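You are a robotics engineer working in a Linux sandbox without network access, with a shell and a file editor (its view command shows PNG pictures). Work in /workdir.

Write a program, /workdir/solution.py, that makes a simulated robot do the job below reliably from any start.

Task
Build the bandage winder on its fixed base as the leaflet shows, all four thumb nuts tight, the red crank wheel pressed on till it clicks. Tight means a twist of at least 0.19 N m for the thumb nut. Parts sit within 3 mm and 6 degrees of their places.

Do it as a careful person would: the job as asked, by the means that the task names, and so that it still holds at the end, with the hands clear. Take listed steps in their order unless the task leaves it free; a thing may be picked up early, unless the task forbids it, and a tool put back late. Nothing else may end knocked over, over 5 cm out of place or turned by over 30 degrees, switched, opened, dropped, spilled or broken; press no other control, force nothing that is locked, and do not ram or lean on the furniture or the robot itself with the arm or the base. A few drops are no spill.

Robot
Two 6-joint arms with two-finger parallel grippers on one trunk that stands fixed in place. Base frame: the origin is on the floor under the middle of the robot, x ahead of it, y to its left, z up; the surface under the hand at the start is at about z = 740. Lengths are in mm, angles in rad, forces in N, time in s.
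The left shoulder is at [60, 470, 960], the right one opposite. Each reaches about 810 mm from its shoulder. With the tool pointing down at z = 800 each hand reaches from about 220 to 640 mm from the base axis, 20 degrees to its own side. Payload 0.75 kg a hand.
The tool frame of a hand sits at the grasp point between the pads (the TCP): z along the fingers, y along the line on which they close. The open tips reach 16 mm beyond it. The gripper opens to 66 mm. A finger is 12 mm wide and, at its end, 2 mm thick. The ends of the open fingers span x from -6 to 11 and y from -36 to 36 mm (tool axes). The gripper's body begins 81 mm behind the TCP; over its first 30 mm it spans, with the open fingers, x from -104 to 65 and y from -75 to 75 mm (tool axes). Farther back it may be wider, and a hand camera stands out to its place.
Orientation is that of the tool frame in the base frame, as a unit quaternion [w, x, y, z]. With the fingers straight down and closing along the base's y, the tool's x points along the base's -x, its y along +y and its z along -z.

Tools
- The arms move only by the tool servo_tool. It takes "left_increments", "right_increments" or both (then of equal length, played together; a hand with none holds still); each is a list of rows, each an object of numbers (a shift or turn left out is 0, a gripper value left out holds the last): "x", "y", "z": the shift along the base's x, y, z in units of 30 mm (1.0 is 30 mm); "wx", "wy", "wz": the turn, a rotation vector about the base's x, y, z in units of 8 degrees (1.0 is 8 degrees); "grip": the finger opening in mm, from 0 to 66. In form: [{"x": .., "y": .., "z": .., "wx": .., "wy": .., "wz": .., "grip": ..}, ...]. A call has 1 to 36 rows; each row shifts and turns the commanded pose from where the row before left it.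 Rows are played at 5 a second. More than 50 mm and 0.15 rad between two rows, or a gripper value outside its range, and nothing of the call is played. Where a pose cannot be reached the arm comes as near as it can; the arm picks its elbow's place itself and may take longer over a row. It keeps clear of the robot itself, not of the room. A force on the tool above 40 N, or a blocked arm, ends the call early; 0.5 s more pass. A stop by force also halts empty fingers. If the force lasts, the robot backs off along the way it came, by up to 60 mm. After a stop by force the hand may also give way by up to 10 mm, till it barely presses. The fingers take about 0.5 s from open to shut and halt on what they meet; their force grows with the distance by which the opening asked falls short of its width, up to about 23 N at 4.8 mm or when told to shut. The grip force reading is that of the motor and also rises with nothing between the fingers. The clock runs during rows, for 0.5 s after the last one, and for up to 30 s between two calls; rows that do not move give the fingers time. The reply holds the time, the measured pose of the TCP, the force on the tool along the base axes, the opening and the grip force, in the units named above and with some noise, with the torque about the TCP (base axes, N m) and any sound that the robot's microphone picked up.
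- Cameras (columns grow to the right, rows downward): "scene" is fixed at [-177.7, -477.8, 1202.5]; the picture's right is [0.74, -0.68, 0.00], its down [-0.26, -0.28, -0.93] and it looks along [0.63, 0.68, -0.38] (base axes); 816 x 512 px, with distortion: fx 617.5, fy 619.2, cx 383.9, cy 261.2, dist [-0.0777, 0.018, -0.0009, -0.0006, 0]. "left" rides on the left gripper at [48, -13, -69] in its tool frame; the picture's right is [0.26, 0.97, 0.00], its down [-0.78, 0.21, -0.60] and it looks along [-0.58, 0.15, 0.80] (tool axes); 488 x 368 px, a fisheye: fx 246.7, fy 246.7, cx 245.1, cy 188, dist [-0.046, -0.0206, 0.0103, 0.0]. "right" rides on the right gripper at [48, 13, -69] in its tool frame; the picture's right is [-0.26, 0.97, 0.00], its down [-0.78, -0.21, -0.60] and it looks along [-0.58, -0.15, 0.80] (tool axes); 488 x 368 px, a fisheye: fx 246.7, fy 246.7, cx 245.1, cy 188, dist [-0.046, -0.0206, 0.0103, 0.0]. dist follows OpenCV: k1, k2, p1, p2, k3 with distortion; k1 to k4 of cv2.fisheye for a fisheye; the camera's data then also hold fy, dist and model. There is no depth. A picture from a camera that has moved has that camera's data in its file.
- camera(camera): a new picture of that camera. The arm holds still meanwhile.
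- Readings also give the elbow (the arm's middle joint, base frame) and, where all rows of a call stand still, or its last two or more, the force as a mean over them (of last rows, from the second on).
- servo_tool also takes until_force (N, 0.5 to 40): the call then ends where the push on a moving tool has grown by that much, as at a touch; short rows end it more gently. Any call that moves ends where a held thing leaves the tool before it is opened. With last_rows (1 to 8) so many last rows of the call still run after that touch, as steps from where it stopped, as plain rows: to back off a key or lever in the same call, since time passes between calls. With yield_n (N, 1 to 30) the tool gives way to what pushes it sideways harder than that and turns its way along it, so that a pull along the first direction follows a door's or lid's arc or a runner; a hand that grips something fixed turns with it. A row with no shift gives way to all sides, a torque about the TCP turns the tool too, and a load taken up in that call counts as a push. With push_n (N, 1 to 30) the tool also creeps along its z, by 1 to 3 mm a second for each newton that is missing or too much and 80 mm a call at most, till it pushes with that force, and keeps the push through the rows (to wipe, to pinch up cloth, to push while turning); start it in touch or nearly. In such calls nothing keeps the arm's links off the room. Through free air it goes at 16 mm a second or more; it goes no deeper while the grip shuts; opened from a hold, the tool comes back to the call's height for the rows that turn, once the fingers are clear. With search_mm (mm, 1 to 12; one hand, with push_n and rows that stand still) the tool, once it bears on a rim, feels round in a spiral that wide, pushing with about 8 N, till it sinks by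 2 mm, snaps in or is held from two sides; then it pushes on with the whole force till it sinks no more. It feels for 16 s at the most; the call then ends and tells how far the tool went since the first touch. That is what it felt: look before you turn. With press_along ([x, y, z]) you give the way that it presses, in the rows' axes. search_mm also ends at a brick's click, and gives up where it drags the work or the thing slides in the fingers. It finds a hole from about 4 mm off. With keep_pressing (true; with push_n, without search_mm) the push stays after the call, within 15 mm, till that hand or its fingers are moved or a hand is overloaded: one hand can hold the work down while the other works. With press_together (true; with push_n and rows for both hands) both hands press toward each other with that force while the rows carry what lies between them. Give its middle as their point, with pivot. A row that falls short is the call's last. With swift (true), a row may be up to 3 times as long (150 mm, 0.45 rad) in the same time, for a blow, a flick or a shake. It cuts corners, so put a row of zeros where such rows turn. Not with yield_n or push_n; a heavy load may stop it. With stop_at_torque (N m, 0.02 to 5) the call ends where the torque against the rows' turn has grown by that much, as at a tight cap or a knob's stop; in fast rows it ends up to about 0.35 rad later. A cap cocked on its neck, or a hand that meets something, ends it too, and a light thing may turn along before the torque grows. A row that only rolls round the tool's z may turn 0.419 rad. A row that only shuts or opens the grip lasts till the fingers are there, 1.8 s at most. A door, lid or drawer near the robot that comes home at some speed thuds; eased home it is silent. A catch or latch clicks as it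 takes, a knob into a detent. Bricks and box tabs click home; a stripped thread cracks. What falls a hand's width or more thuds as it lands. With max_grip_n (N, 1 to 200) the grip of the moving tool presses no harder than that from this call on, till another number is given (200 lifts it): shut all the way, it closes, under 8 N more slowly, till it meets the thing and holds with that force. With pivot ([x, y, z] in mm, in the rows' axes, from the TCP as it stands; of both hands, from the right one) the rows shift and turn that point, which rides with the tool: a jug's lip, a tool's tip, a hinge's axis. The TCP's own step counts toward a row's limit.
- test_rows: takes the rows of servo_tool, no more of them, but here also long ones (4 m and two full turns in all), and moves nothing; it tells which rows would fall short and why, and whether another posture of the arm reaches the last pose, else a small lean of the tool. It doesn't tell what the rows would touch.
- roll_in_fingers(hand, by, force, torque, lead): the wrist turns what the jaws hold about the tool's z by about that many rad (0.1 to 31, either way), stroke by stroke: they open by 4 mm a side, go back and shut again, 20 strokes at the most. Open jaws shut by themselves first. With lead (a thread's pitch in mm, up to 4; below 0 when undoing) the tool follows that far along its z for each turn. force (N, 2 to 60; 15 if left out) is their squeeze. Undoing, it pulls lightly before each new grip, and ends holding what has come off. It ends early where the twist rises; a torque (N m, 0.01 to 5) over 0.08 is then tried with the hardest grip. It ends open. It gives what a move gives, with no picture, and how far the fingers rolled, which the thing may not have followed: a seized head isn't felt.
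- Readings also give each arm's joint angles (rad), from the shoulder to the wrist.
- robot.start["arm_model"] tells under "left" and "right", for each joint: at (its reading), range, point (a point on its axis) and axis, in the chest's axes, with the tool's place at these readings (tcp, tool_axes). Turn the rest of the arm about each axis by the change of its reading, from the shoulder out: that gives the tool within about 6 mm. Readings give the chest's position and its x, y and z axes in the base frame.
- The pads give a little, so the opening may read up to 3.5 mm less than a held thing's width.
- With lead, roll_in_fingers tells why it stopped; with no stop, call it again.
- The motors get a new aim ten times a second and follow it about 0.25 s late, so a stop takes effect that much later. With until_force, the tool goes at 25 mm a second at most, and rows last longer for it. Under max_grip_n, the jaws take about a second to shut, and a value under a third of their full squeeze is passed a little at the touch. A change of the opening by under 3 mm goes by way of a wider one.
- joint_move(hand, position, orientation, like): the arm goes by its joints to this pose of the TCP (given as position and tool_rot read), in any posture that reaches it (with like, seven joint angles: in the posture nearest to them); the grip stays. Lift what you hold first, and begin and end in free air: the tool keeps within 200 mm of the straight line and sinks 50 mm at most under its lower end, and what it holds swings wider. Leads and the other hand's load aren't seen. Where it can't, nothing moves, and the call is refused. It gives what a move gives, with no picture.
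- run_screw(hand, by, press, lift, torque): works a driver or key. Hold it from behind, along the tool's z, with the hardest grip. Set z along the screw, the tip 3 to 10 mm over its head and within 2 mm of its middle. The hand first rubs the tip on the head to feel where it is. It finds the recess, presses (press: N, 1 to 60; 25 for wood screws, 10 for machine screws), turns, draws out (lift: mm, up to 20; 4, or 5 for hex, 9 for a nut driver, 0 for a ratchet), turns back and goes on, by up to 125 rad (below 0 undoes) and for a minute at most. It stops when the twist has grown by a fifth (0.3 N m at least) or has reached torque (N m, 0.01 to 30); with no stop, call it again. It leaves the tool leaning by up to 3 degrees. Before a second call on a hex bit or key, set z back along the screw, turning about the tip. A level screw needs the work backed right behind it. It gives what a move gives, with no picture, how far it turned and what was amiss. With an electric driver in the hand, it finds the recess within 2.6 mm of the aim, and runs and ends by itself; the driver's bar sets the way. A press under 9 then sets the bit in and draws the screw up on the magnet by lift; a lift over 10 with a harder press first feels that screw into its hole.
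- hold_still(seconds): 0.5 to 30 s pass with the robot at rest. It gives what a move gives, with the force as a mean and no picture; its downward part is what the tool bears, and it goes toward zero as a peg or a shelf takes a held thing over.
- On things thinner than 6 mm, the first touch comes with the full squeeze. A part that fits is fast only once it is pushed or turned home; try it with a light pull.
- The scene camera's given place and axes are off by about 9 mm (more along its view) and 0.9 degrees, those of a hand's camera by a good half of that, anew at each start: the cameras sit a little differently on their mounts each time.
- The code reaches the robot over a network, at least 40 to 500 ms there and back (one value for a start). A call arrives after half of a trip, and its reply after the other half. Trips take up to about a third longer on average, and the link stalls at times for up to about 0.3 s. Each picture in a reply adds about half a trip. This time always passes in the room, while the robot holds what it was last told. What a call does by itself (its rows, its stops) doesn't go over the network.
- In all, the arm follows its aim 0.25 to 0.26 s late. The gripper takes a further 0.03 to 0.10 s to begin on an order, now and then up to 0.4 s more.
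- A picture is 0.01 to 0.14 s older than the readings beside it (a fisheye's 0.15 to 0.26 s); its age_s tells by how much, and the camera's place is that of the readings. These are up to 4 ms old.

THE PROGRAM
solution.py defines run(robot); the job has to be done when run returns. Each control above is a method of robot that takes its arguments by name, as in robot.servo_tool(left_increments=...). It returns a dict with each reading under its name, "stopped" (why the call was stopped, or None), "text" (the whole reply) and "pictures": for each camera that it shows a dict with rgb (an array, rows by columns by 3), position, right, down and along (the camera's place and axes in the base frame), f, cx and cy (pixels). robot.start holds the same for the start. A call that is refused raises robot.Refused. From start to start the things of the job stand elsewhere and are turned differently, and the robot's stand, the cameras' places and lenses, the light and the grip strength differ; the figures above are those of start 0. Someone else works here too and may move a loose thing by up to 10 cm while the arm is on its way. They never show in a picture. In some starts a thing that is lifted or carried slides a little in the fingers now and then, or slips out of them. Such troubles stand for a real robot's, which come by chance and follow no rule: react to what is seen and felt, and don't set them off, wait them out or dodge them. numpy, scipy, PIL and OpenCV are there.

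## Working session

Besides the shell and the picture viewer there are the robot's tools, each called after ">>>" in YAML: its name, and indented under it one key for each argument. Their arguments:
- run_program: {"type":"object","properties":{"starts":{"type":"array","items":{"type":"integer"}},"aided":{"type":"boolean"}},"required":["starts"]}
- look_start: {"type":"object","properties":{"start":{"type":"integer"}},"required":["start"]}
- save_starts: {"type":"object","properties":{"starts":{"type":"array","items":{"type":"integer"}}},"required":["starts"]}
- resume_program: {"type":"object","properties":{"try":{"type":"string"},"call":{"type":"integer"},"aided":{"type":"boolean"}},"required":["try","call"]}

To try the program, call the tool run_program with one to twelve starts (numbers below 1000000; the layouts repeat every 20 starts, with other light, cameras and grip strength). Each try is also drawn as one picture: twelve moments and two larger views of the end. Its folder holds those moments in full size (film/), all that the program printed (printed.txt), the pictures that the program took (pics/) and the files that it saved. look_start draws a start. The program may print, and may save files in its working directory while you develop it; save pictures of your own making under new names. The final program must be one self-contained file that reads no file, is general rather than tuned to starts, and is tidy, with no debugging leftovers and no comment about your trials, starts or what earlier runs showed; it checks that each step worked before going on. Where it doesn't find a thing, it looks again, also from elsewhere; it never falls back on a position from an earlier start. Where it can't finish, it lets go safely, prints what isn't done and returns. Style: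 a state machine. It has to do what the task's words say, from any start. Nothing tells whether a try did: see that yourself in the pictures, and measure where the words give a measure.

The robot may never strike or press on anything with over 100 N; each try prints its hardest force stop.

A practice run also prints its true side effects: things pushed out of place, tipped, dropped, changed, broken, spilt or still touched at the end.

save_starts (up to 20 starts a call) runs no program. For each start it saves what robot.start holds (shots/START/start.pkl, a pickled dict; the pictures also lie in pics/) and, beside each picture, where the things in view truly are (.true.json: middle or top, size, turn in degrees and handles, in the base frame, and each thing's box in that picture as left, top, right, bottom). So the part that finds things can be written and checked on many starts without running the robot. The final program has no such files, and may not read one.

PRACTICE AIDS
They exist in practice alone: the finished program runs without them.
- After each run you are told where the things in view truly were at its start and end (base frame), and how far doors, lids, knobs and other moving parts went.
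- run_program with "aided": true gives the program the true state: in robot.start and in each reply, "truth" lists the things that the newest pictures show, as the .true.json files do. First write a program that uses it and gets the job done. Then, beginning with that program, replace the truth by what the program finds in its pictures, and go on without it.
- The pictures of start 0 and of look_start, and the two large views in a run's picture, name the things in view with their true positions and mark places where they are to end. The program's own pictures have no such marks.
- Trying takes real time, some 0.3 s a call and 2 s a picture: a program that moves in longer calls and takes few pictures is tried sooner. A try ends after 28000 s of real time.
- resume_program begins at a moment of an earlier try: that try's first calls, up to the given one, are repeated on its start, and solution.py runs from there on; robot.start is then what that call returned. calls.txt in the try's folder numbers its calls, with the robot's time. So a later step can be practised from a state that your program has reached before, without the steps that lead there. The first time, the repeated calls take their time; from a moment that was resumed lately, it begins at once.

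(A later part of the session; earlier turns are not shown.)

>>> run_program:
  starts: [0,1,2,3,4,5,6,9,10,11,13,17]
  aided: true

```text
start 0: the program ran to its end; ended at 403 s after 139 calls; force stops 0; side effects: none; picture: runs/017_start0/film.png
truly, at the start (base frame, mm): winder cheek middle [579.0, 133.0, 768.0], turned 4.0 degrees; brass bearing middle [460.0, 528.0, 750.0], turned 5.0 degrees; clamp bar middle [458.0, -147.0, 746.0], turned -112.0 degrees; winder cheek middle [405.0, -42.0, 768.0], turned -77.0 degrees; brass bearing middle [625.0, 318.0, 750.0], turned 18.0 degrees; clamp bar middle [358.0, 37.0, 746.0], turned 95.0 degrees; guide roller middle [347.0, 379.0, 760.0], turned 3.0 degrees; guide roller middle [387.0, 382.0, 760.0], turned 3.0 degrees; guide roller middle [427.0, 384.0, 760.0], turned 3.0 degrees; winder spindle middle [468.0, 376.0, 761.0], turned 3.0 degrees; thumb nut middle [527.0, -19.0, 748.0], turned -173.0 degrees; thumb nut middle [497.0, 29.0, 748.0], turned -110.0 degrees; thumb nut middle [377.0, -239.0, 748.0], turned -173.0 degrees; thumb nut middle [496.0, -222.0, 748.0], turned -153.0 degrees; crank wheel middle [278.0, 433.0, 762.0], turned -98.0 degrees; round face mask middle [425.0, -335.0, 767.0], turned 90.0 degrees
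truly, at the end (base frame, mm): winder cheek middle [579.0, 133.0, 768.0], turned 4.0 degrees; brass bearing middle [460.0, 528.0, 750.0], turned 5.0 degrees; clamp bar middle [458.0, -147.0, 746.0], turned -112.0 degrees; winder cheek middle [440.0, 100.0, 786.0], turned -90.0 degrees; brass bearing middle [625.0, 318.0, 750.0], turned 18.0 degrees; clamp bar middle [440.0, 100.0, 820.0], turned 90.0 degrees; guide roller middle [347.0, 379.0, 760.0], turned 3.0 degrees; guide roller middle [387.0, 382.0, 760.0], turned 3.0 degrees; guide roller middle [427.0, 384.0, 760.0], turned 3.0 degrees; winder spindle middle [468.0, 376.0, 761.0], turned 3.0 degrees; thumb nut middle [527.0, -19.0, 748.0], turned -173.0 degrees; thumb nut middle [497.0, 29.0, 748.0], turned -110.0 degrees; thumb nut middle [377.0, -239.0, 748.0], turned -173.0 degrees; thumb nut middle [496.0, -222.0, 748.0], turned -153.0 degrees; crank wheel middle [278.0, 433.0, 762.0], turned -98.0 degrees; tank seal middle [330.0, -430.0, 747.0], turned -90.0 degrees

start 1: the program ran to its end; ended at 509 s after 174 calls; force stops 0; side effects: none; picture: runs/017_start1/film.png
truly, at the start (base frame, mm): winder cheek middle [523.0, -33.0, 768.0], turned 71.0 degrees; brass bearing middle [379.0, 291.0, 750.0], turned -46.0 degrees; clamp bar middle [491.0, -152.0, 746.0], turned -85.0 degrees; winder cheek middle [472.0, -98.0, 768.0], turned -86.0 degrees; brass bearing middle [733.0, 336.0, 750.0], turned -84.0 degrees; clamp bar middle [590.0, -260.0, 746.0], turned 57.0 degrees; guide roller middle [480.0, 333.0, 760.0], turned 11.0 degrees; guide roller middle [519.0, 341.0, 760.0], turned 11.0 degrees; guide roller middle [559.0, 348.0, 760.0], turned 11.0 degrees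; winder spindle middle [600.0, 346.0, 761.0], turned 11.0 degrees; thumb nut middle [446.0, -293.0, 748.0], turned -47.0 degrees; thumb nut middle [474.0, -242.0, 748.0], turned 99.0 degrees; thumb nut middle [337.0, -153.0, 748.0], turned -103.0 degrees; thumb nut middle [322.0, 239.0, 748.0], turned 65.0 degrees; crank wheel middle [334.0, 491.0, 762.0], turned 118.0 degrees; solution cup middle [380.0, -385.0, 758.0], turned -90.0 degrees
truly, at the end (base frame, mm): winder cheek middle [523.0, -33.0, 768.0], turned 71.0 degrees; brass bearing middle [379.0, 291.0, 750.0], turned -46.0 degrees; clamp bar middle [490.0, 189.0, 820.0], turned -90.0 degrees; winder cheek middle [491.0, 190.0, 786.0], turned -90.0 degrees; brass bearing middle [733.0, 336.0, 750.0], turned -84.0 degrees; clamp bar middle [590.0, -260.0, 746.0], turned 57.0 degrees; guide roller middle [480.0, 333.0, 760.0], turned 11.0 degrees; guide roller middle [519.0, 341.0, 760.0], turned 11.0 degrees; guide roller middle [559.0, 348.0, 760.0], turned 11.0 degrees; winder spindle middle [600.0, 346.0, 761.0], turned 11.0 degrees; thumb nut middle [446.0, -293.0, 748.0], turned -47.0 degrees; thumb nut middle [474.0, -242.0, 748.0], turned 99.0 degrees; thumb nut middle [337.0, -153.0, 748.0], turned -103.0 degrees; thumb nut middle [322.0, 239.0, 748.0], turned 65.0 degrees; crank wheel middle [334.0, 491.0, 762.0], turned 118.0 degrees; notched rest middle [540.0, 345.0, 751.0], turned -79.0 degrees

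start 2: the program ran to its end; ended at 465 s after 152 calls; force stops 0; side effects: none; picture: runs/017_start2/film.png
truly, at the start (base frame, mm): winder cheek middle [295.0, 50.0, 768.0], turned -175.0 degrees; brass bearing middle [667.0, 287.0, 750.0], turned -175.0 degrees; clamp bar middle [599.0, -129.0, 746.0], turned -76.0 degrees; winder cheek middle [607.0, -314.0, 768.0], turned 98.0 degrees; brass bearing middle [284.0, 507.0, 750.0], turned 75.0 degrees; clamp bar middle [392.0, -240.0, 746.0], turned -74.0 degrees; guide roller middle [486.0, 339.0, 760.0], turned 4.0 degrees; guide roller middle [526.0, 342.0, 760.0], turned 4.0 degrees; guide roller middle [566.0, 345.0, 760.0], turned 4.0 degrees; winder spindle middle [607.0, 338.0, 761.0], turned 4.0 degrees; thumb nut middle [353.0, 21.0, 748.0], turned 82.0 degrees; thumb nut middle [631.0, -32.0, 748.0], turned 124.0 degrees; thumb nut middle [540.0, -63.0, 748.0], turned -17.0 degrees; thumb nut middle [344.0, -55.0, 748.0], turned -45.0 degrees; crank wheel middle [368.0, 241.0, 762.0], turned 32.0 degrees; notched rest middle [547.0, 343.0, 751.0], turned -86.0 degrees
truly, at the end (base frame, mm): winder cheek middle [491.0, 50.0, 786.0], turned -90.0 degrees; brass bearing middle [667.0, 287.0, 750.0], turned -175.0 degrees; clamp bar middle [599.0, -129.0, 746.0], turned -76.0 degrees; winder cheek middle [607.0, -314.0, 768.0], turned 98.0 degrees; brass bearing middle [284.0, 507.0, 750.0], turned 75.0 degrees; clamp bar middle [491.0, 50.0, 820.0], turned 90.0 degrees; guide roller middle [486.0, 339.0, 760.0], turned 4.0 degrees; guide roller middle [526.0, 342.0, 760.0], turned 4.0 degrees; guide roller middle [566.0, 345.0, 760.0], turned 4.0 degrees; winder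 spindle middle [607.0, 338.0, 761.0], turned 4.0 degrees; thumb nut middle [353.0, 21.0, 748.0], turned 82.0 degrees; thumb nut middle [631.0, -32.0, 748.0], turned 124.0 degrees; thumb nut middle [540.0, -63.0, 748.0], turned -17.0 degrees; thumb nut middle [344.0, -55.0, 748.0], turned -45.0 degrees; crank wheel middle [368.0, 241.0, 762.0], turned 32.0 degrees; solution cup middle [380.0, -385.0, 758.0], turned -90.0 degrees

start 3: the program ran to its end; ended at 1337 s after 338 calls; force stops 0; side effects: bw cheek is still touched; bw bar is still touched; picture: runs/017_start3/film.png
truly, at the start (base frame, mm): winder cheek middle [582.0, 126.0, 768.0], turned -179.0 degrees; brass bearing middle [293.0, 140.0, 750.0], turned -139.0 degrees; clamp bar middle [453.0, -226.0, 746.0], turned -87.0 degrees; winder cheek middle [442.0, -151.0, 768.0], turned -107.0 degrees; brass bearing middle [402.0, -85.0, 750.0], turned 176.0 degrees; clamp bar middle [500.0, -282.0, 746.0], turned 84.0 degrees; guide roller middle [399.0, 315.0, 760.0], turned 0.0 degrees; guide roller middle [439.0, 315.0, 760.0], turned 0.0 degrees; guide roller middle [479.0, 315.0, 760.0], turned 0.0 degrees; winder spindle middle [519.0, 305.0, 761.0], turned 0.0 degrees; thumb nut middle [318.0, -103.0, 748.0], turned 166.0 degrees; thumb nut middle [434.0, -336.0, 748.0], turned 179.0 degrees; thumb nut middle [280.0, -236.0, 748.0], turned 44.0 degrees; thumb nut middle [332.0, -292.0, 748.0], turned -128.0 degrees; crank wheel middle [591.0, 310.0, 762.0], turned -2.0 degrees; notched rest middle [460.0, 315.0, 751.0], turned -90.0 degrees
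truly, at the end (base frame, mm): winder cheek middle [441.0, 139.0, 786.0], turned -90.0 degrees; brass bearing middle [293.0, 140.0, 750.0], turned -139.0 degrees; clamp bar middle [453.0, -226.0, 746.0], turned -87.0 degrees; winder cheek middle [442.0, -151.0, 768.0], turned -107.0 degrees; brass bearing middle [402.0, -85.0, 750.0], turned 176.0 degrees; clamp bar middle [441.0, 139.0, 826.0], turned -90.0 degrees; guide roller middle [399.0, 315.0, 760.0], turned 0.0 degrees; guide roller middle [439.0, 315.0, 760.0], turned 0.0 degrees; guide roller middle [479.0, 315.0, 760.0], turned 0.0 degrees; winder spindle middle [519.0, 305.0, 761.0], turned 0.0 degrees; thumb nut middle [318.0, -103.0, 748.0], turned 166.0 degrees; thumb nut middle [434.0, -336.0, 748.0], turned 179.0 degrees; thumb nut middle [280.0, -236.0, 748.0], turned 44.0 degrees; thumb nut middle [332.0, -292.0, 748.0], turned -128.0 degrees; crank wheel middle [591.0, 310.0, 762.0], turned -2.0 degrees; notched rest middle [460.0, 315.0, 751.0], turned -90.0 degrees

start 4: the program ran to its end; ended at 629 s after 207 calls; force stops 0; side effects: none; picture: runs/017_start4/film.png
truly, at the start (base frame, mm): winder cheek middle [535.0, -59.0, 768.0], turned -104.0 degrees; brass bearing middle [369.0, 81.0, 750.0], turned 86.0 degrees; clamp bar middle [467.0, -141.0, 746.0], turned -97.0 degrees; winder cheek middle [636.0, -331.0, 768.0], turned -107.0 degrees; brass bearing middle [285.0, 116.0, 750.0], turned 141.0 degrees; clamp bar middle [320.0, -34.0, 746.0], turned -163.0 degrees; guide roller middle [493.0, 357.0, 760.0], turned -14.0 degrees; guide roller middle [532.0, 348.0, 760.0], turned -14.0 degrees; guide roller middle [571.0, 338.0, 760.0], turned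 -14.0 degrees; winder spindle middle [608.0, 319.0, 761.0], turned -14.0 degrees; thumb nut middle [313.0, -222.0, 748.0], turned -29.0 degrees; thumb nut middle [356.0, -375.0, 748.0], turned 43.0 degrees; thumb nut middle [405.0, -232.0, 748.0], turned -131.0 degrees; thumb nut middle [446.0, -337.0, 748.0], turned -23.0 degrees; crank wheel middle [317.0, 209.0, 762.0], turned 74.0 degrees; solution cup middle [380.0, -435.0, 758.0], turned -90.0 degrees
truly, at the end (base frame, mm): winder cheek middle [535.0, -59.0, 768.0], turned -104.0 degrees; brass bearing middle [369.0, 81.0, 750.0], turned 86.0 degrees; clamp bar middle [467.0, -141.0, 746.0], turned -97.0 degrees; winder cheek middle [490.0, 1.0, 786.0], turned -90.0 degrees; brass bearing middle [285.0, 116.0, 750.0], turned 141.0 degrees; clamp bar middle [491.0, 1.0, 820.0], turned 90.0 degrees; guide roller middle [493.0, 357.0, 760.0], turned -14.0 degrees; guide roller middle [532.0, 348.0, 760.0], turned -14.0 degrees; guide roller middle [571.0, 338.0, 760.0], turned -14.0 degrees; winder spindle middle [608.0, 319.0, 761.0], turned -14.0 degrees; thumb nut middle [313.0, -222.0, 748.0], turned -29.0 degrees; thumb nut middle [356.0, -375.0, 748.0], turned 43.0 degrees; thumb nut middle [405.0, -232.0, 748.0], turned -131.0 degrees; thumb nut middle [446.0, -337.0, 748.0], turned -23.0 degrees; crank wheel middle [317.0, 209.0, 762.0], turned 74.0 degrees; bandage winder leaflet middle [765.0, -32.0, 873.0], turned -95.0 degrees

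start 5: the program ran to its end; ended at 499 s after 162 calls; force stops 0; side effects: none; picture: runs/017_start5/film.png
truly, at the start (base frame, mm): winder cheek middle [519.0, 8.0, 768.0], turned 88.0 degrees; brass bearing middle [623.0, 250.0, 750.0], turned 14.0 degrees; clamp bar middle [517.0, -262.0, 746.0], turned -72.0 degrees; winder cheek middle [661.0, -158.0, 768.0], turned 95.0 degrees; brass bearing middle [295.0, 260.0, 750.0], turned 62.0 degrees; clamp bar middle [320.0, -240.0, 746.0], turned -152.0 degrees; guide roller middle [455.0, 370.0, 760.0], turned 2.0 degrees; guide roller middle [495.0, 371.0, 760.0], turned 2.0 degrees; guide roller middle [535.0, 372.0, 760.0], turned 2.0 degrees; winder spindle middle [576.0, 364.0, 761.0], turned 2.0 degrees; thumb nut middle [512.0, 260.0, 748.0], turned -63.0 degrees; thumb nut middle [399.0, -136.0, 748.0], turned 82.0 degrees; thumb nut middle [461.0, -147.0, 748.0], turned 75.0 degrees; thumb nut middle [497.0, -51.0, 748.0], turned -171.0 degrees; crank wheel middle [327.0, 80.0, 762.0], turned -61.0 degrees; solution cup middle [380.0, -385.0, 758.0], turned -90.0 degrees
truly, at the end (base frame, mm): winder cheek middle [519.0, 8.0, 768.0], turned 88.0 degrees; brass bearing middle [623.0, 250.0, 750.0], turned 14.0 degrees; clamp bar middle [517.0, -262.0, 746.0], turned -72.0 degrees; winder cheek middle [490.0, 190.0, 786.0], turned -90.0 degrees; brass bearing middle [295.0, 260.0, 750.0], turned 62.0 degrees; clamp bar middle [490.0, 190.0, 820.0], turned 90.0 degrees; guide roller middle [455.0, 370.0, 760.0], turned 2.0 degrees; guide roller middle [495.0, 371.0, 760.0], turned 2.0 degrees; guide roller middle [535.0, 372.0, 760.0], turned 2.0 degrees; winder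 spindle middle [576.0, 364.0, 761.0], turned 2.0 degrees; thumb nut middle [512.0, 260.0, 748.0], turned -63.0 degrees; thumb nut middle [399.0, -136.0, 748.0], turned 82.0 degrees; thumb nut middle [461.0, -147.0, 748.0], turned 75.0 degrees; thumb nut middle [497.0, -51.0, 748.0], turned -171.0 degrees; crank wheel middle [327.0, 80.0, 762.0], turned -61.0 degrees; notched rest middle [516.0, 372.0, 751.0], turned -88.0 degrees

start 6: the program ran to its end; ended at 101 s after 32 calls; force stops 0; side effects: none; picture: runs/017_start6/film.png
truly, at the start (base frame, mm): winder cheek middle [387.0, -302.0, 768.0], turned -101.0 degrees; brass bearing middle [310.0, 202.0, 750.0], turned -175.0 degrees; clamp bar middle [569.0, -191.0, 746.0], turned -90.0 degrees; winder cheek middle [446.0, -47.0, 768.0], turned 111.0 degrees; brass bearing middle [617.0, 263.0, 750.0], turned -136.0 degrees; clamp bar middle [646.0, -51.0, 746.0], turned 157.0 degrees; guide roller middle [490.0, 387.0, 760.0], turned 17.0 degrees; guide roller middle [528.0, 399.0, 760.0], turned 17.0 degrees; guide roller middle [566.0, 411.0, 760.0], turned 17.0 degrees; winder spindle middle [608.0, 413.0, 761.0], turned 17.0 degrees; thumb nut middle [352.0, 103.0, 748.0], turned 95.0 degrees; thumb nut middle [519.0, -298.0, 748.0], turned -50.0 degrees; thumb nut middle [410.0, -129.0, 748.0], turned -162.0 degrees; thumb nut middle [323.0, -181.0, 748.0], turned 54.0 degrees; crank wheel middle [365.0, 424.0, 762.0], turned 95.0 degrees; notched rest middle [548.0, 405.0, 751.0], turned -73.0 degrees
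truly, at the end (base frame, mm): winder cheek middle [387.0, -302.0, 768.0], turned -101.0 degrees; brass bearing middle [310.0, 202.0, 750.0], turned -175.0 degrees; clamp bar middle [569.0, -191.0, 746.0], turned -90.0 degrees; winder cheek middle [413.0, -61.0, 768.0], turned 117.0 degrees; brass bearing middle [617.0, 263.0, 750.0], turned -136.0 degrees; clamp bar middle [646.0, -51.0, 746.0], turned 157.0 degrees; guide roller middle [490.0, 387.0, 760.0], turned 17.0 degrees; guide roller middle [528.0, 399.0, 760.0], turned 17.0 degrees; guide roller middle [566.0, 411.0, 760.0], turned 17.0 degrees; winder spindle middle [608.0, 413.0, 761.0], turned 17.0 degrees; thumb nut middle [352.0, 103.0, 748.0], turned 95.0 degrees; thumb nut middle [519.0, -298.0, 748.0], turned -50.0 degrees; thumb nut middle [410.0, -129.0, 748.0], turned -162.0 degrees; thumb nut middle [323.0, -181.0, 748.0], turned 54.0 degrees; crank wheel middle [365.0, 424.0, 762.0], turned 95.0 degrees; round face mask middle [475.0, -385.0, 767.0], turned 90.0 degrees

start 9: the program ran to its end; ended at 492 s after 150 calls; force stops 0; side effects: none; picture: runs/017_start9/film.png
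truly, at the start (base frame, mm): winder cheek middle [506.0, -96.0, 768.0], turned -106.0 degrees; brass bearing middle [359.0, 8.0, 750.0], turned -20.0 degrees; clamp bar middle [327.0, -143.0, 746.0], turned -166.0 degrees; winder cheek middle [580.0, -180.0, 768.0], turned -75.0 degrees; brass bearing middle [318.0, 450.0, 750.0], turned 149.0 degrees; clamp bar middle [442.0, -320.0, 746.0], turned 48.0 degrees; guide roller middle [321.0, 309.0, 760.0], turned 7.0 degrees; guide roller middle [361.0, 314.0, 760.0], turned 7.0 degrees; guide roller middle [400.0, 319.0, 760.0], turned 7.0 degrees; winder spindle middle [441.0, 314.0, 761.0], turned 7.0 degrees; thumb nut middle [371.0, 191.0, 748.0], turned 163.0 degrees; thumb nut middle [302.0, -6.0, 748.0], turned -73.0 degrees; thumb nut middle [318.0, -300.0, 748.0], turned 26.0 degrees; thumb nut middle [431.0, -176.0, 748.0], turned -153.0 degrees; crank wheel middle [398.0, 458.0, 762.0], turned -100.0 degrees; notched rest middle [381.0, 317.0, 751.0], turned -83.0 degrees
truly, at the end (base frame, mm): winder cheek middle [506.0, -96.0, 768.0], turned -106.0 degrees; brass bearing middle [359.0, 8.0, 750.0], turned -20.0 degrees; clamp bar middle [491.0, 140.0, 820.0], turned -90.0 degrees; winder cheek middle [491.0, 140.0, 786.0], turned -90.0 degrees; brass bearing middle [318.0, 450.0, 750.0], turned 149.0 degrees; clamp bar middle [442.0, -320.0, 746.0], turned 48.0 degrees; guide roller middle [321.0, 309.0, 760.0], turned 7.0 degrees; guide roller middle [361.0, 314.0, 760.0], turned 7.0 degrees; guide roller middle [400.0, 319.0, 760.0], turned 7.0 degrees; winder spindle middle [441.0, 314.0, 761.0], turned 7.0 degrees; thumb nut middle [371.0, 191.0, 748.0], turned 163.0 degrees; thumb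 nut middle [302.0, -6.0, 748.0], turned -73.0 degrees; thumb nut middle [318.0, -300.0, 748.0], turned 26.0 degrees; thumb nut middle [431.0, -176.0, 748.0], turned -153.0 degrees; crank wheel middle [398.0, 458.0, 762.0], turned -100.0 degrees; notched rest middle [381.0, 317.0, 751.0], turned -83.0 degrees

start 10: the program ran to its end; ended at 821 s after 221 calls; force stops 1, the hardest at 40 N; side effects: bw bar is still touched; bw cheek is still touched; picture: runs/017_start10/film.png
truly, at the start (base frame, mm): winder cheek middle [552.0, -76.0, 768.0], turned -102.0 degrees; brass bearing middle [401.0, 291.0, 750.0], turned -3.0 degrees; clamp bar middle [501.0, -172.0, 746.0], turned 67.0 degrees; winder cheek middle [269.0, 58.0, 768.0], turned 33.0 degrees; brass bearing middle [372.0, 380.0, 750.0], turned -122.0 degrees; clamp bar middle [568.0, -296.0, 746.0], turned 130.0 degrees; guide roller middle [462.0, 332.0, 760.0], turned 2.0 degrees; guide roller middle [502.0, 333.0, 760.0], turned 2.0 degrees; guide roller middle [542.0, 334.0, 760.0], turned 2.0 degrees; winder spindle middle [582.0, 325.0, 761.0], turned 2.0 degrees; thumb nut middle [335.0, -200.0, 748.0], turned 148.0 degrees; thumb nut middle [317.0, 190.0, 748.0], turned 29.0 degrees; thumb nut middle [421.0, -277.0, 748.0], turned -125.0 degrees; thumb nut middle [356.0, -303.0, 748.0], turned 147.0 degrees; crank wheel middle [267.0, 360.0, 762.0], turned 112.0 degrees; notched rest middle [523.0, 334.0, 751.0], turned -88.0 degrees
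truly, at the end (base frame, mm): winder cheek middle [552.0, -76.0, 768.0], turned -102.0 degrees; brass bearing middle [401.0, 291.0, 750.0], turned -3.0 degrees; clamp bar middle [439.0, 0.0, 828.0], turned 90.0 degrees; winder cheek middle [441.0, 0.0, 786.0], turned -90.0 degrees; brass bearing middle [372.0, 380.0, 750.0], turned -122.0 degrees; clamp bar middle [568.0, -296.0, 746.0], turned 130.0 degrees; guide roller middle [462.0, 332.0, 760.0], turned 2.0 degrees; guide roller middle [502.0, 333.0, 760.0], turned 2.0 degrees; guide roller middle [542.0, 334.0, 760.0], turned 2.0 degrees; winder spindle middle [582.0, 325.0, 761.0], turned 2.0 degrees; thumb nut middle [335.0, -200.0, 748.0], turned 148.0 degrees; thumb nut middle [317.0, 190.0, 748.0], turned 29.0 degrees; thumb nut middle [421.0, -277.0, 748.0], turned -125.0 degrees; thumb nut middle [356.0, -303.0, 748.0], turned 147.0 degrees; crank wheel middle [267.0, 360.0, 762.0], turned 112.0 degrees; bandage winder leaflet middle [766.0, -9.0, 873.0], turned -93.0 degrees

start 11: the program ran to its end; ended at 356 s after 114 calls; force stops 0; side effects: bw cheek is still touched; picture: runs/017_start11/film.png
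truly, at the start (base frame, mm): winder cheek middle [570.0, -16.0, 768.0], turned 83.0 degrees; brass bearing middle [287.0, 217.0, 750.0], turned -172.0 degrees; clamp bar middle [526.0, -171.0, 746.0], turned 72.0 degrees; winder cheek middle [445.0, -92.0, 768.0], turned -90.0 degrees; brass bearing middle [312.0, 96.0, 750.0], turned -11.0 degrees; clamp bar middle [354.0, -260.0, 746.0], turned 97.0 degrees; guide roller middle [467.0, 322.0, 760.0], turned 20.0 degrees; guide roller middle [505.0, 336.0, 760.0], turned 20.0 degrees; guide roller middle [542.0, 350.0, 760.0], turned 20.0 degrees; winder spindle middle [583.0, 354.0, 761.0], turned 20.0 degrees; thumb nut middle [324.0, 39.0, 748.0], turned -39.0 degrees; thumb nut middle [384.0, -180.0, 748.0], turned 23.0 degrees; thumb nut middle [544.0, -258.0, 748.0], turned -48.0 degrees; thumb nut middle [330.0, -103.0, 748.0], turned 25.0 degrees; crank wheel middle [529.0, 498.0, 762.0], turned 97.0 degrees; notched rest middle [524.0, 343.0, 751.0], turned -70.0 degrees
truly, at the end (base frame, mm): winder cheek middle [570.0, -16.0, 768.0], turned 83.0 degrees; brass bearing middle [287.0, 217.0, 750.0], turned -172.0 degrees; clamp bar middle [526.0, -171.0, 746.0], turned 72.0 degrees; winder cheek middle [491.0, 190.0, 850.0], turned -90.0 degrees; brass bearing middle [312.0, 96.0, 750.0], turned -11.0 degrees; clamp bar middle [354.0, -260.0, 746.0], turned 97.0 degrees; guide roller middle [467.0, 322.0, 760.0], turned 20.0 degrees; guide roller middle [505.0, 336.0, 760.0], turned 20.0 degrees; guide roller middle [542.0, 350.0, 760.0], turned 20.0 degrees; winder spindle middle [583.0, 354.0, 761.0], turned 20.0 degrees; thumb nut middle [324.0, 39.0, 748.0], turned -39.0 degrees; thumb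 nut middle [384.0, -180.0, 748.0], turned 23.0 degrees; thumb nut middle [544.0, -258.0, 748.0], turned -48.0 degrees; thumb nut middle [330.0, -103.0, 748.0], turned 25.0 degrees; notched rest middle [524.0, 343.0, 751.0], turned -70.0 degrees; solution cup middle [380.0, -385.0, 758.0], turned -90.0 degrees

start 13: the program ran to its end; ended at 394 s after 133 calls; force stops 1, the hardest at 41 N; side effects: none; picture: runs/017_start13/film.png
truly, at the start (base frame, mm): winder cheek middle [523.0, -47.0, 768.0], turned -79.0 degrees; brass bearing middle [323.0, 409.0, 750.0], turned -12.0 degrees; clamp bar middle [538.0, -123.0, 746.0], turned 88.0 degrees; winder cheek middle [360.0, -235.0, 768.0], turned 17.0 degrees; brass bearing middle [312.0, 14.0, 750.0], turned 60.0 degrees; clamp bar middle [534.0, -246.0, 746.0], turned 9.0 degrees; guide roller middle [524.0, 353.0, 760.0], turned -1.0 degrees; guide roller middle [564.0, 353.0, 760.0], turned -1.0 degrees; guide roller middle [604.0, 352.0, 760.0], turned -1.0 degrees; winder spindle middle [644.0, 341.0, 761.0], turned -1.0 degrees; thumb nut middle [628.0, 80.0, 748.0], turned 54.0 degrees; thumb nut middle [286.0, 129.0, 748.0], turned 55.0 degrees; thumb nut middle [301.0, -67.0, 748.0], turned 137.0 degrees; thumb nut middle [464.0, -291.0, 748.0], turned -59.0 degrees; crank wheel middle [369.0, 295.0, 762.0], turned -58.0 degrees; solution cup middle [380.0, -385.0, 758.0], turned -90.0 degrees
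truly, at the end (base frame, mm): winder cheek middle [523.0, -47.0, 768.0], turned -79.0 degrees; brass bearing middle [323.0, 409.0, 750.0], turned -12.0 degrees; clamp bar middle [379.0, -11.0, 746.0], turned -150.0 degrees; winder cheek middle [491.0, 189.0, 786.0], turned -90.0 degrees; brass bearing middle [312.0, 14.0, 750.0], turned 60.0 degrees; clamp bar middle [597.0, -233.0, 746.0], turned 6.0 degrees; guide roller middle [564.0, 353.0, 760.0], turned -1.0 degrees; guide roller middle [604.0, 352.0, 760.0], turned -1.0 degrees; winder spindle middle [644.0, 341.0, 761.0], turned -1.0 degrees; thumb nut middle [628.0, 80.0, 748.0], turned 54.0 degrees; thumb nut middle [286.0, 129.0, 748.0], turned 55.0 degrees; thumb nut middle [301.0, -67.0, 748.0], turned 137.0 degrees; thumb nut middle [464.0, -291.0, 748.0], turned -59.0 degrees; crank wheel middle [369.0, 295.0, 762.0], turned -58.0 degrees; solution cup middle [380.0, -385.0, 758.0], turned -90.0 degrees; tank seal middle [380.0, -480.0, 747.0], turned -90.0 degrees

start 17: the program ran to its end; ended at 142 s after 33 calls; force stops 0; side effects: none; picture: runs/017_start17/film.png
truly, at the start (base frame, mm): winder cheek middle [487.0, -38.0, 768.0], turned -88.0 degrees; brass bearing middle [323.0, 488.0, 750.0], turned -144.0 degrees; clamp bar middle [519.0, -177.0, 746.0], turned -74.0 degrees; winder cheek middle [505.0, -87.0, 768.0], turned -81.0 degrees; brass bearing middle [332.0, 108.0, 750.0], turned -104.0 degrees; clamp bar middle [566.0, -294.0, 746.0], turned 90.0 degrees; guide roller middle [402.0, 345.0, 760.0], turned 5.0 degrees; guide roller middle [442.0, 349.0, 760.0], turned 5.0 degrees; guide roller middle [482.0, 352.0, 760.0], turned 5.0 degrees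; winder spindle middle [523.0, 346.0, 761.0], turned 5.0 degrees; thumb nut middle [634.0, 172.0, 748.0], turned -43.0 degrees; thumb nut middle [363.0, 18.0, 748.0], turned -158.0 degrees; thumb nut middle [294.0, 7.0, 748.0], turned -32.0 degrees; thumb nut middle [369.0, -27.0, 748.0], turned 4.0 degrees; crank wheel middle [521.0, 509.0, 762.0], turned -55.0 degrees; notched rest middle [463.0, 351.0, 751.0], turned -85.0 degrees
truly, at the end (base frame, mm): winder cheek middle [487.0, -38.0, 768.0], turned -88.0 degrees; brass bearing middle [323.0, 488.0, 750.0], turned -144.0 degrees; clamp bar middle [519.0, -177.0, 746.0], turned -74.0 degrees; winder cheek middle [505.0, -87.0, 768.0], turned -81.0 degrees; brass bearing middle [332.0, 108.0, 750.0], turned -104.0 degrees; clamp bar middle [566.0, -294.0, 746.0], turned 90.0 degrees; guide roller middle [402.0, 345.0, 760.0], turned 5.0 degrees; guide roller middle [442.0, 349.0, 760.0], turned 5.0 degrees; guide roller middle [482.0, 352.0, 760.0], turned 5.0 degrees; winder spindle middle [523.0, 346.0, 761.0], turned 5.0 degrees; thumb nut middle [634.0, 172.0, 748.0], turned -43.0 degrees; thumb nut middle [363.0, 18.0, 748.0], turned -158.0 degrees; thumb nut middle [294.0, 7.0, 748.0], turned -32.0 degrees; thumb nut middle [369.0, -27.0, 748.0], turned 4.0 degrees; crank wheel middle [521.0, 509.0, 762.0], turned -55.0 degrees; round face mask middle [475.0, -385.0, 767.0], turned 90.0 degrees
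```

```bash
cd /workdir; grep -h RESULT runs/017_start*/notes.txt | awk '{k=$3" "$4; n[k]++; s[k]+=$5} END{for(k in n) print k, s[k]"/"n[k]}' | sort; grep -h UNJAM runs/017_start*/notes.txt | awk '{k=$3" "$4; n[k]++; s[k]+=$5} END{for(k in n) print "unjam",k, s[k]"/"n[k]}' | sort; for s in 0 1 2 3 4 5 6 9 10 11 13 17; do echo "== $s: $(grep RESULT runs/017_start$s/notes.txt | awk '{printf "%s%s ", $4,$5}')"; grep -A3 "TROUBLE\|Traceback" runs/017_start$s/notes.txt | grep "TROUBLE\|Traceback"| cut -c1-200; done
```

```text
bar plain 1/8
bar rose 12/16
bar x 6/8
bar y 6/8
bar yaw 6/8
cheek plain 3/12
cheek rose 18/24
cheek x 6/12
cheek y 7/12
cheek yaw 7/12
unjam bar lift 2/24
unjam bar rose 5/17
unjam bar y 0/12
unjam cheek lift 6/18
unjam cheek rose 14/31
unjam cheek y 5/17
== 0: rose1 x1 rose1 yaw1 plain0 y1 rose1 yaw1 rose1 plain0 y1 x1 
== 1: yaw0 plain1 x1 y1 rose1 rose1 plain0 x1 rose0 yaw1 y1 rose1 
== 2: rose1 rose1 x0 yaw0 plain1 y1 y1 rose1 x1 yaw1 plain0 rose1 
== 3: x0 rose0 yaw0 y0 rose0 plain0 rose1 x1 yaw1 rose1 plain0 y1 yaw0 x0 plain0 rose1 rose0 y0 
[136] TROUBLE the left cheek does not go home
[338] TROUBLE the left clamp bar does not go home
== 4: y1 x0 plain0 rose0 yaw1 rose0 rose1 x1 plain0 yaw1 rose1 y1 x1 plain1 rose1 rose1 y1 yaw1 
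[100] TROUBLE the right cheek does not go home
== 5: y0 yaw1 x1 rose1 rose1 plain0 rose1 yaw1 x1 y1 rose1 plain0 
== 6: 
[32] TROUBLE the right arm was stopped: stopped in row 10 (right hand): the held thing left the tool; the commanded pose is now the measured one
== 9: rose0 rose0 x0 yaw0 plain0 y0 plain0 rose1 rose1 x1 y1 yaw1 
== 10: rose1 yaw1 y1 x0 rose1 plain0 yaw0 rose0 plain0 rose0 y0 x0 
[88] TROUBLE the right arm was stopped: stopped in row 1 (right hand): the force on the tool passed its limit at 40 N (the readings are from after the stop); the commanded pose is now the measured one
[221] TROUBLE the right clamp bar does not go home
== 11: rose1 y0 yaw0 rose1 x0 plain1 
[114] TROUBLE the left cheek does not go home
== 13: plain0 x1 rose1 rose1 y0 yaw1 
[107] TROUBLE the bar is not where it was
[133] TROUBLE the left arm was stopped: stopped in row 6 (left hand): the force on the tool passed its limit at 41 N (the readings are from after the stop); the commanded pose is now the measured one
== 17: 
[26] TROUBLE the cheek is not where it was
[33] TROUBLE the cheek is not where it was
```

```bash
cd /workdir; for s in 10 11 9; do echo "== $s"; grep "RESULT\|UNJAM" runs/017_start$s/notes.txt | cut -c1-150; done
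```

```text
== 10
[42] RESULT cheek rose 1 [ 0.16 -0.15] [-0.38 -0.37 57.32 -0.38 -0.6  56.87] [ 6.  -9.3 -1.6]
[46] RESULT cheek yaw 1 [0.08 0.51] [-0.06 -0.36 62.22 -0.13 -0.45 57.82] [-0.7  1.4  1.5]
[50] RESULT cheek y 1 [0.51 0.29] [-0.02 -0.46 62.35 -0.08 -0.64 58.17] [-8.3 11.4 -1. ]
[54] RESULT cheek x 0 [-0.27 -0.45] [ 0.86 -0.98 64.94  0.86 -0.31 65.13] [ 4.1 -7.6  2.3]
[56] UNJAM cheek rose 1 [-0.42  0.44 62.35 -0.42  0.4  61.96]
[60] RESULT cheek rose 1 [-0.49 -0.21] [-0.15 -0.01 59.18 -0.15 -0.14 58.82] [ 1.5 -3.1  1.3]
[64] RESULT cheek plain 0 [-0.03 -0.58] [ 0.77 -0.88 63.49  0.76 -1.31 64.98] [-0.8 -1.5  7.3]
[66] UNJAM cheek rose 0 [ 0.6  -0.71 58.28  0.44 -0.13 64.99]
[68] UNJAM cheek y 1 [ 0.05 -0.41 57.82  0.05 -0.13 57.77]
[111] RESULT bar yaw 0 [-0.11  0.26] [-0.51 -0.67  9.91 -0.53 -0.8   8.03] [-6.9 -9.4 10.5]
[113] UNJAM bar rose 0 [-0.76 -0.85  9.43 -0.77 -0.64  8.29]
[115] UNJAM bar y 0 [-0.89 -0.77  9.33 -0.89 -0.62  8.33]
[119] UNJAM bar lift 0 [-0.75 -0.84  9.35 -0.76 -0.94  8.2 ]
[123] UNJAM bar lift 0 [-1.02 -0.91  9.16 -1.03 -0.83  8.21]
[127] RESULT bar rose 0 [-0.59 -0.67] [-0.4  -0.62 10.25 -0.43 -0.81  7.65] [-13.7 -13.4  10.1]
[129] UNJAM bar rose 0 [-0.35 -0.58  9.46 -0.36 -0.75  7.77]
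[131] UNJAM bar y 0 [-0.97 -0.65  8.79 -0.97 -0.53  8.24]
[135] UNJAM bar lift 0 [-0.84 -0.75  9.19 -0.84 -0.66  8.4 ]
[139] UNJAM bar lift 0 [-1.3  -0.93  8.52 -1.3  -0.63  8.46]
[143] RESULT bar plain 0 [-0.46  0.39] [-0.84 -0.38  9.13 -0.84 -0.39  8.29] [-6.  -7.   9.6]
[145] UNJAM bar rose 0 [-0.88 -0.79  8.96 -0.88 -0.5   8.16]
[147] UNJAM bar y 0 [-0.9  -0.4   8.78 -0.9  -0.4   8.46]
[151] UNJAM bar lift 0 [-1.16 -0.71  8.37 -1.16 -0.47  8.39]
[155] UNJAM bar lift 0 [-1.26 -0.74  8.58 -1.26 -0.3   8.64]
[159] RESULT bar rose 0 [-0.08 -1.12] [-1.57 -1.03  7.84 -1.58 -0.6   8.78] [-15.6 -17.8   5.4]
[161] UNJAM bar rose 0 [-1.45 -0.84  7.65 -1.45 -0.41  8.67]
[163] UNJAM bar y 0 [-1.1  -0.8   8.91 -1.1  -0.23  8.67]
[167] UNJAM bar lift 0 [-0.81 -0.74  9.63 -0.81 -0.61  8.53]
[171] UNJAM bar lift 0 [-1.22 -0.84 10.31 -1.22 -0.54 10.57]
[175] RESULT bar y 0 [-0.25  0.61] [-0.87 -0.62 11.6  -0.88 -0.42  9.75] [-14.6 -17.6   9.2]
[177] UNJAM bar rose 0 [-0.91 -0.62 11.02 -0.91 -0.48 10.33]
[179] UNJAM bar y 0 [-0.9  -0.69 11.16 -0.9  -0.34 10.28]
[183] UNJAM bar lift 0 [-0.78 -0.46 11.86 -0.8  -0.37  9.83]
[187] UNJAM bar lift 0 [-1.   -0.91 11.62 -1.   -0.61 10.53]
[191] RESULT bar x 0 [0.59 0.38] [-0.79 -0.48 12.1  -0.81 -0.25 10.11] [ 2.4  6.7 13.7]
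[193] UNJAM bar rose 0 [-0.75 -0.16 12.63 -0.78 -0.03  9.97]
[195] UNJAM bar y 0 [-0.76 -0.57 12.33 -0.78 -0.27  9.91]
[199] UNJAM bar lift 0 [-0.66 -0.76 12.46 -0.71 -0.83  8.46]
[203] UNJAM bar lift 0 [ 0.64 -0.27 11.32  0.63  0.75  9.66]
== 11
[58] RESULT cheek rose 1 [-0.18 -0.32] [ 0.52 -0.2  59.6   0.52 -0.1  58.32] [-0.9  1.4  0.3]
[62] RESULT cheek y 0 [ 0.34 -0.03] [ 1.16 -0.73 64.64  1.16 -0.65 64.55] [-10.5   6.3   5.3]
[64] UNJAM cheek rose 1 [ 0.58 -0.36 61.61  0.56 -0.76 59.37]
[68] RESULT cheek yaw 0 [ 0.45 -1.11] [ 1.11 -0.58 64.73  1.1  -1.13 64.28] [-10.9   7.9   5.6]
[70] UNJAM cheek rose 0 [ 1.02 -0.63 64.84  1.02 -1.08 64.4 ]
[72] UNJAM cheek y 0 [ 1.03 -0.62 64.97  1.03 -1.37 64.37]
[76] UNJAM cheek lift 1 [ 0.67 -0.03 60.28  0.65 -0.73 58.31]
[80] RESULT cheek rose 1 [ 0.94 -0.06] [ 0.72  0.41 62.02  0.69 -0.01 59.22] [ 0.1  0.1 -4. ]
[84] RESULT cheek x 0 [ 0.41 -0.08] [ 1.08 -0.51 64.87  1.08 -0.56 64.69] [ 5.4 -2.6  3.5]
[86] UNJAM cheek rose 0 [ 0.91 -0.61 64.98  0.91 -0.88 64.77]
[88] UNJAM cheek y 0 [ 1.   -0.54 64.8   1.   -1.16 64.29]
[92] UNJAM cheek lift 1 [ 0.62 -0.3  60.96  0.61 -0.62 59.03]
[96] RESULT cheek plain 1 [-0.23  0.28] [ 0.55 -0.13 58.66  0.55 -0.94 58.59] [ 1.9 -0.5  2.2]
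== 9
[55] RESULT cheek rose 0 [0.39 0.69] [ 0.72 -0.62 64.86  0.72 -1.05 65.07] [ 6.8 -5.2  3.7]
[57] UNJAM cheek rose 1 [-0.26  0.68 59.16 -0.26 -0.23 58.06]
[61] RESULT cheek rose 0 [-0.27  0.26] [ 0.64 -0.83 64.89  0.64 -1.15 65.  ] [ 6.9 -4.   4.2]
[63] UNJAM cheek rose 1 [-1.01  0.05 59.33 -1.01 -0.45 58.23]
[67] RESULT cheek x 0 [ 0.15 -0.24] [ 0.48 -0.58 64.94  0.48 -1.01 64.99] [2.4 0.3 0.7]
[69] UNJAM cheek rose 1 [-0.81  0.52 59.41 -0.87 -0.12 55.36]
[73] RESULT cheek yaw 0 [-0.52 -1.22] [ 0.61 -0.84 64.88  0.61 -1.22 64.77] [-8.2  6.9  8.3]
[75] UNJAM cheek rose 0 [-0.25 -0.88 65.11 -0.29 -0.94 61.74]
[77] UNJAM cheek y 1 [-0.72 -0.6  60.85 -0.94 -1.05 53.05]
[81] RESULT cheek plain 0 [ 0.85 -0.03] [ 0.4   0.38 65.09  0.4   0.61 64.98] [-5.4  3.5 10.8]
[83] UNJAM cheek rose 1 [-1.13  0.1  60.12 -1.28 -0.25 53.58]
[87] RESULT cheek y 0 [1.51 0.5 ] [ 0.7  -0.76 64.78  0.7  -1.07 65.07] [-12.2  10.9   6.2]
[89] UNJAM cheek rose 0 [ 0.   -0.63 64.91 -0.11 -1.08 59.38]
[91] UNJAM cheek y 1 [-0.97  0.4  59.69 -1.13 -0.08 53.12]
[120] RESULT bar plain 0 [-0.3   0.94] [-1.61  1.4   8.03 -1.7   0.74  3.04] [-1.  -0.2  8.6]
[122] UNJAM bar rose 1 [-1.83  1.09  5.65 -1.86  0.77  2.71]
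[126] RESULT bar rose 1 [-0.24  0.11] [-0.07  0.71  3.33 -0.07  1.15  3.07] [-6.7  6.7  1.7]
[130] RESULT bar rose 1 [-0.91  1.41] [-0.23  0.73  1.84 -0.23  1.06  2.37] [-10.    9.8   3.6]
[134] RESULT bar x 1 [-0.06 -0.23] [-0.14  0.79  1.95 -0.14  0.66  0.92] [-3.4  2.5  1.2]
[138] RESULT bar y 1 [ 0.49 -0.53] [ 0.48 -0.21  2.6   0.48 -0.17  2.25] [ 0.  -0.9  2.6]
[142] RESULT bar yaw 1 [ 0.46 -0.7 ] [ 1.05 -0.2   3.13  1.05 -0.09  2.35] [ 3.1 -3.4  1.3]
```

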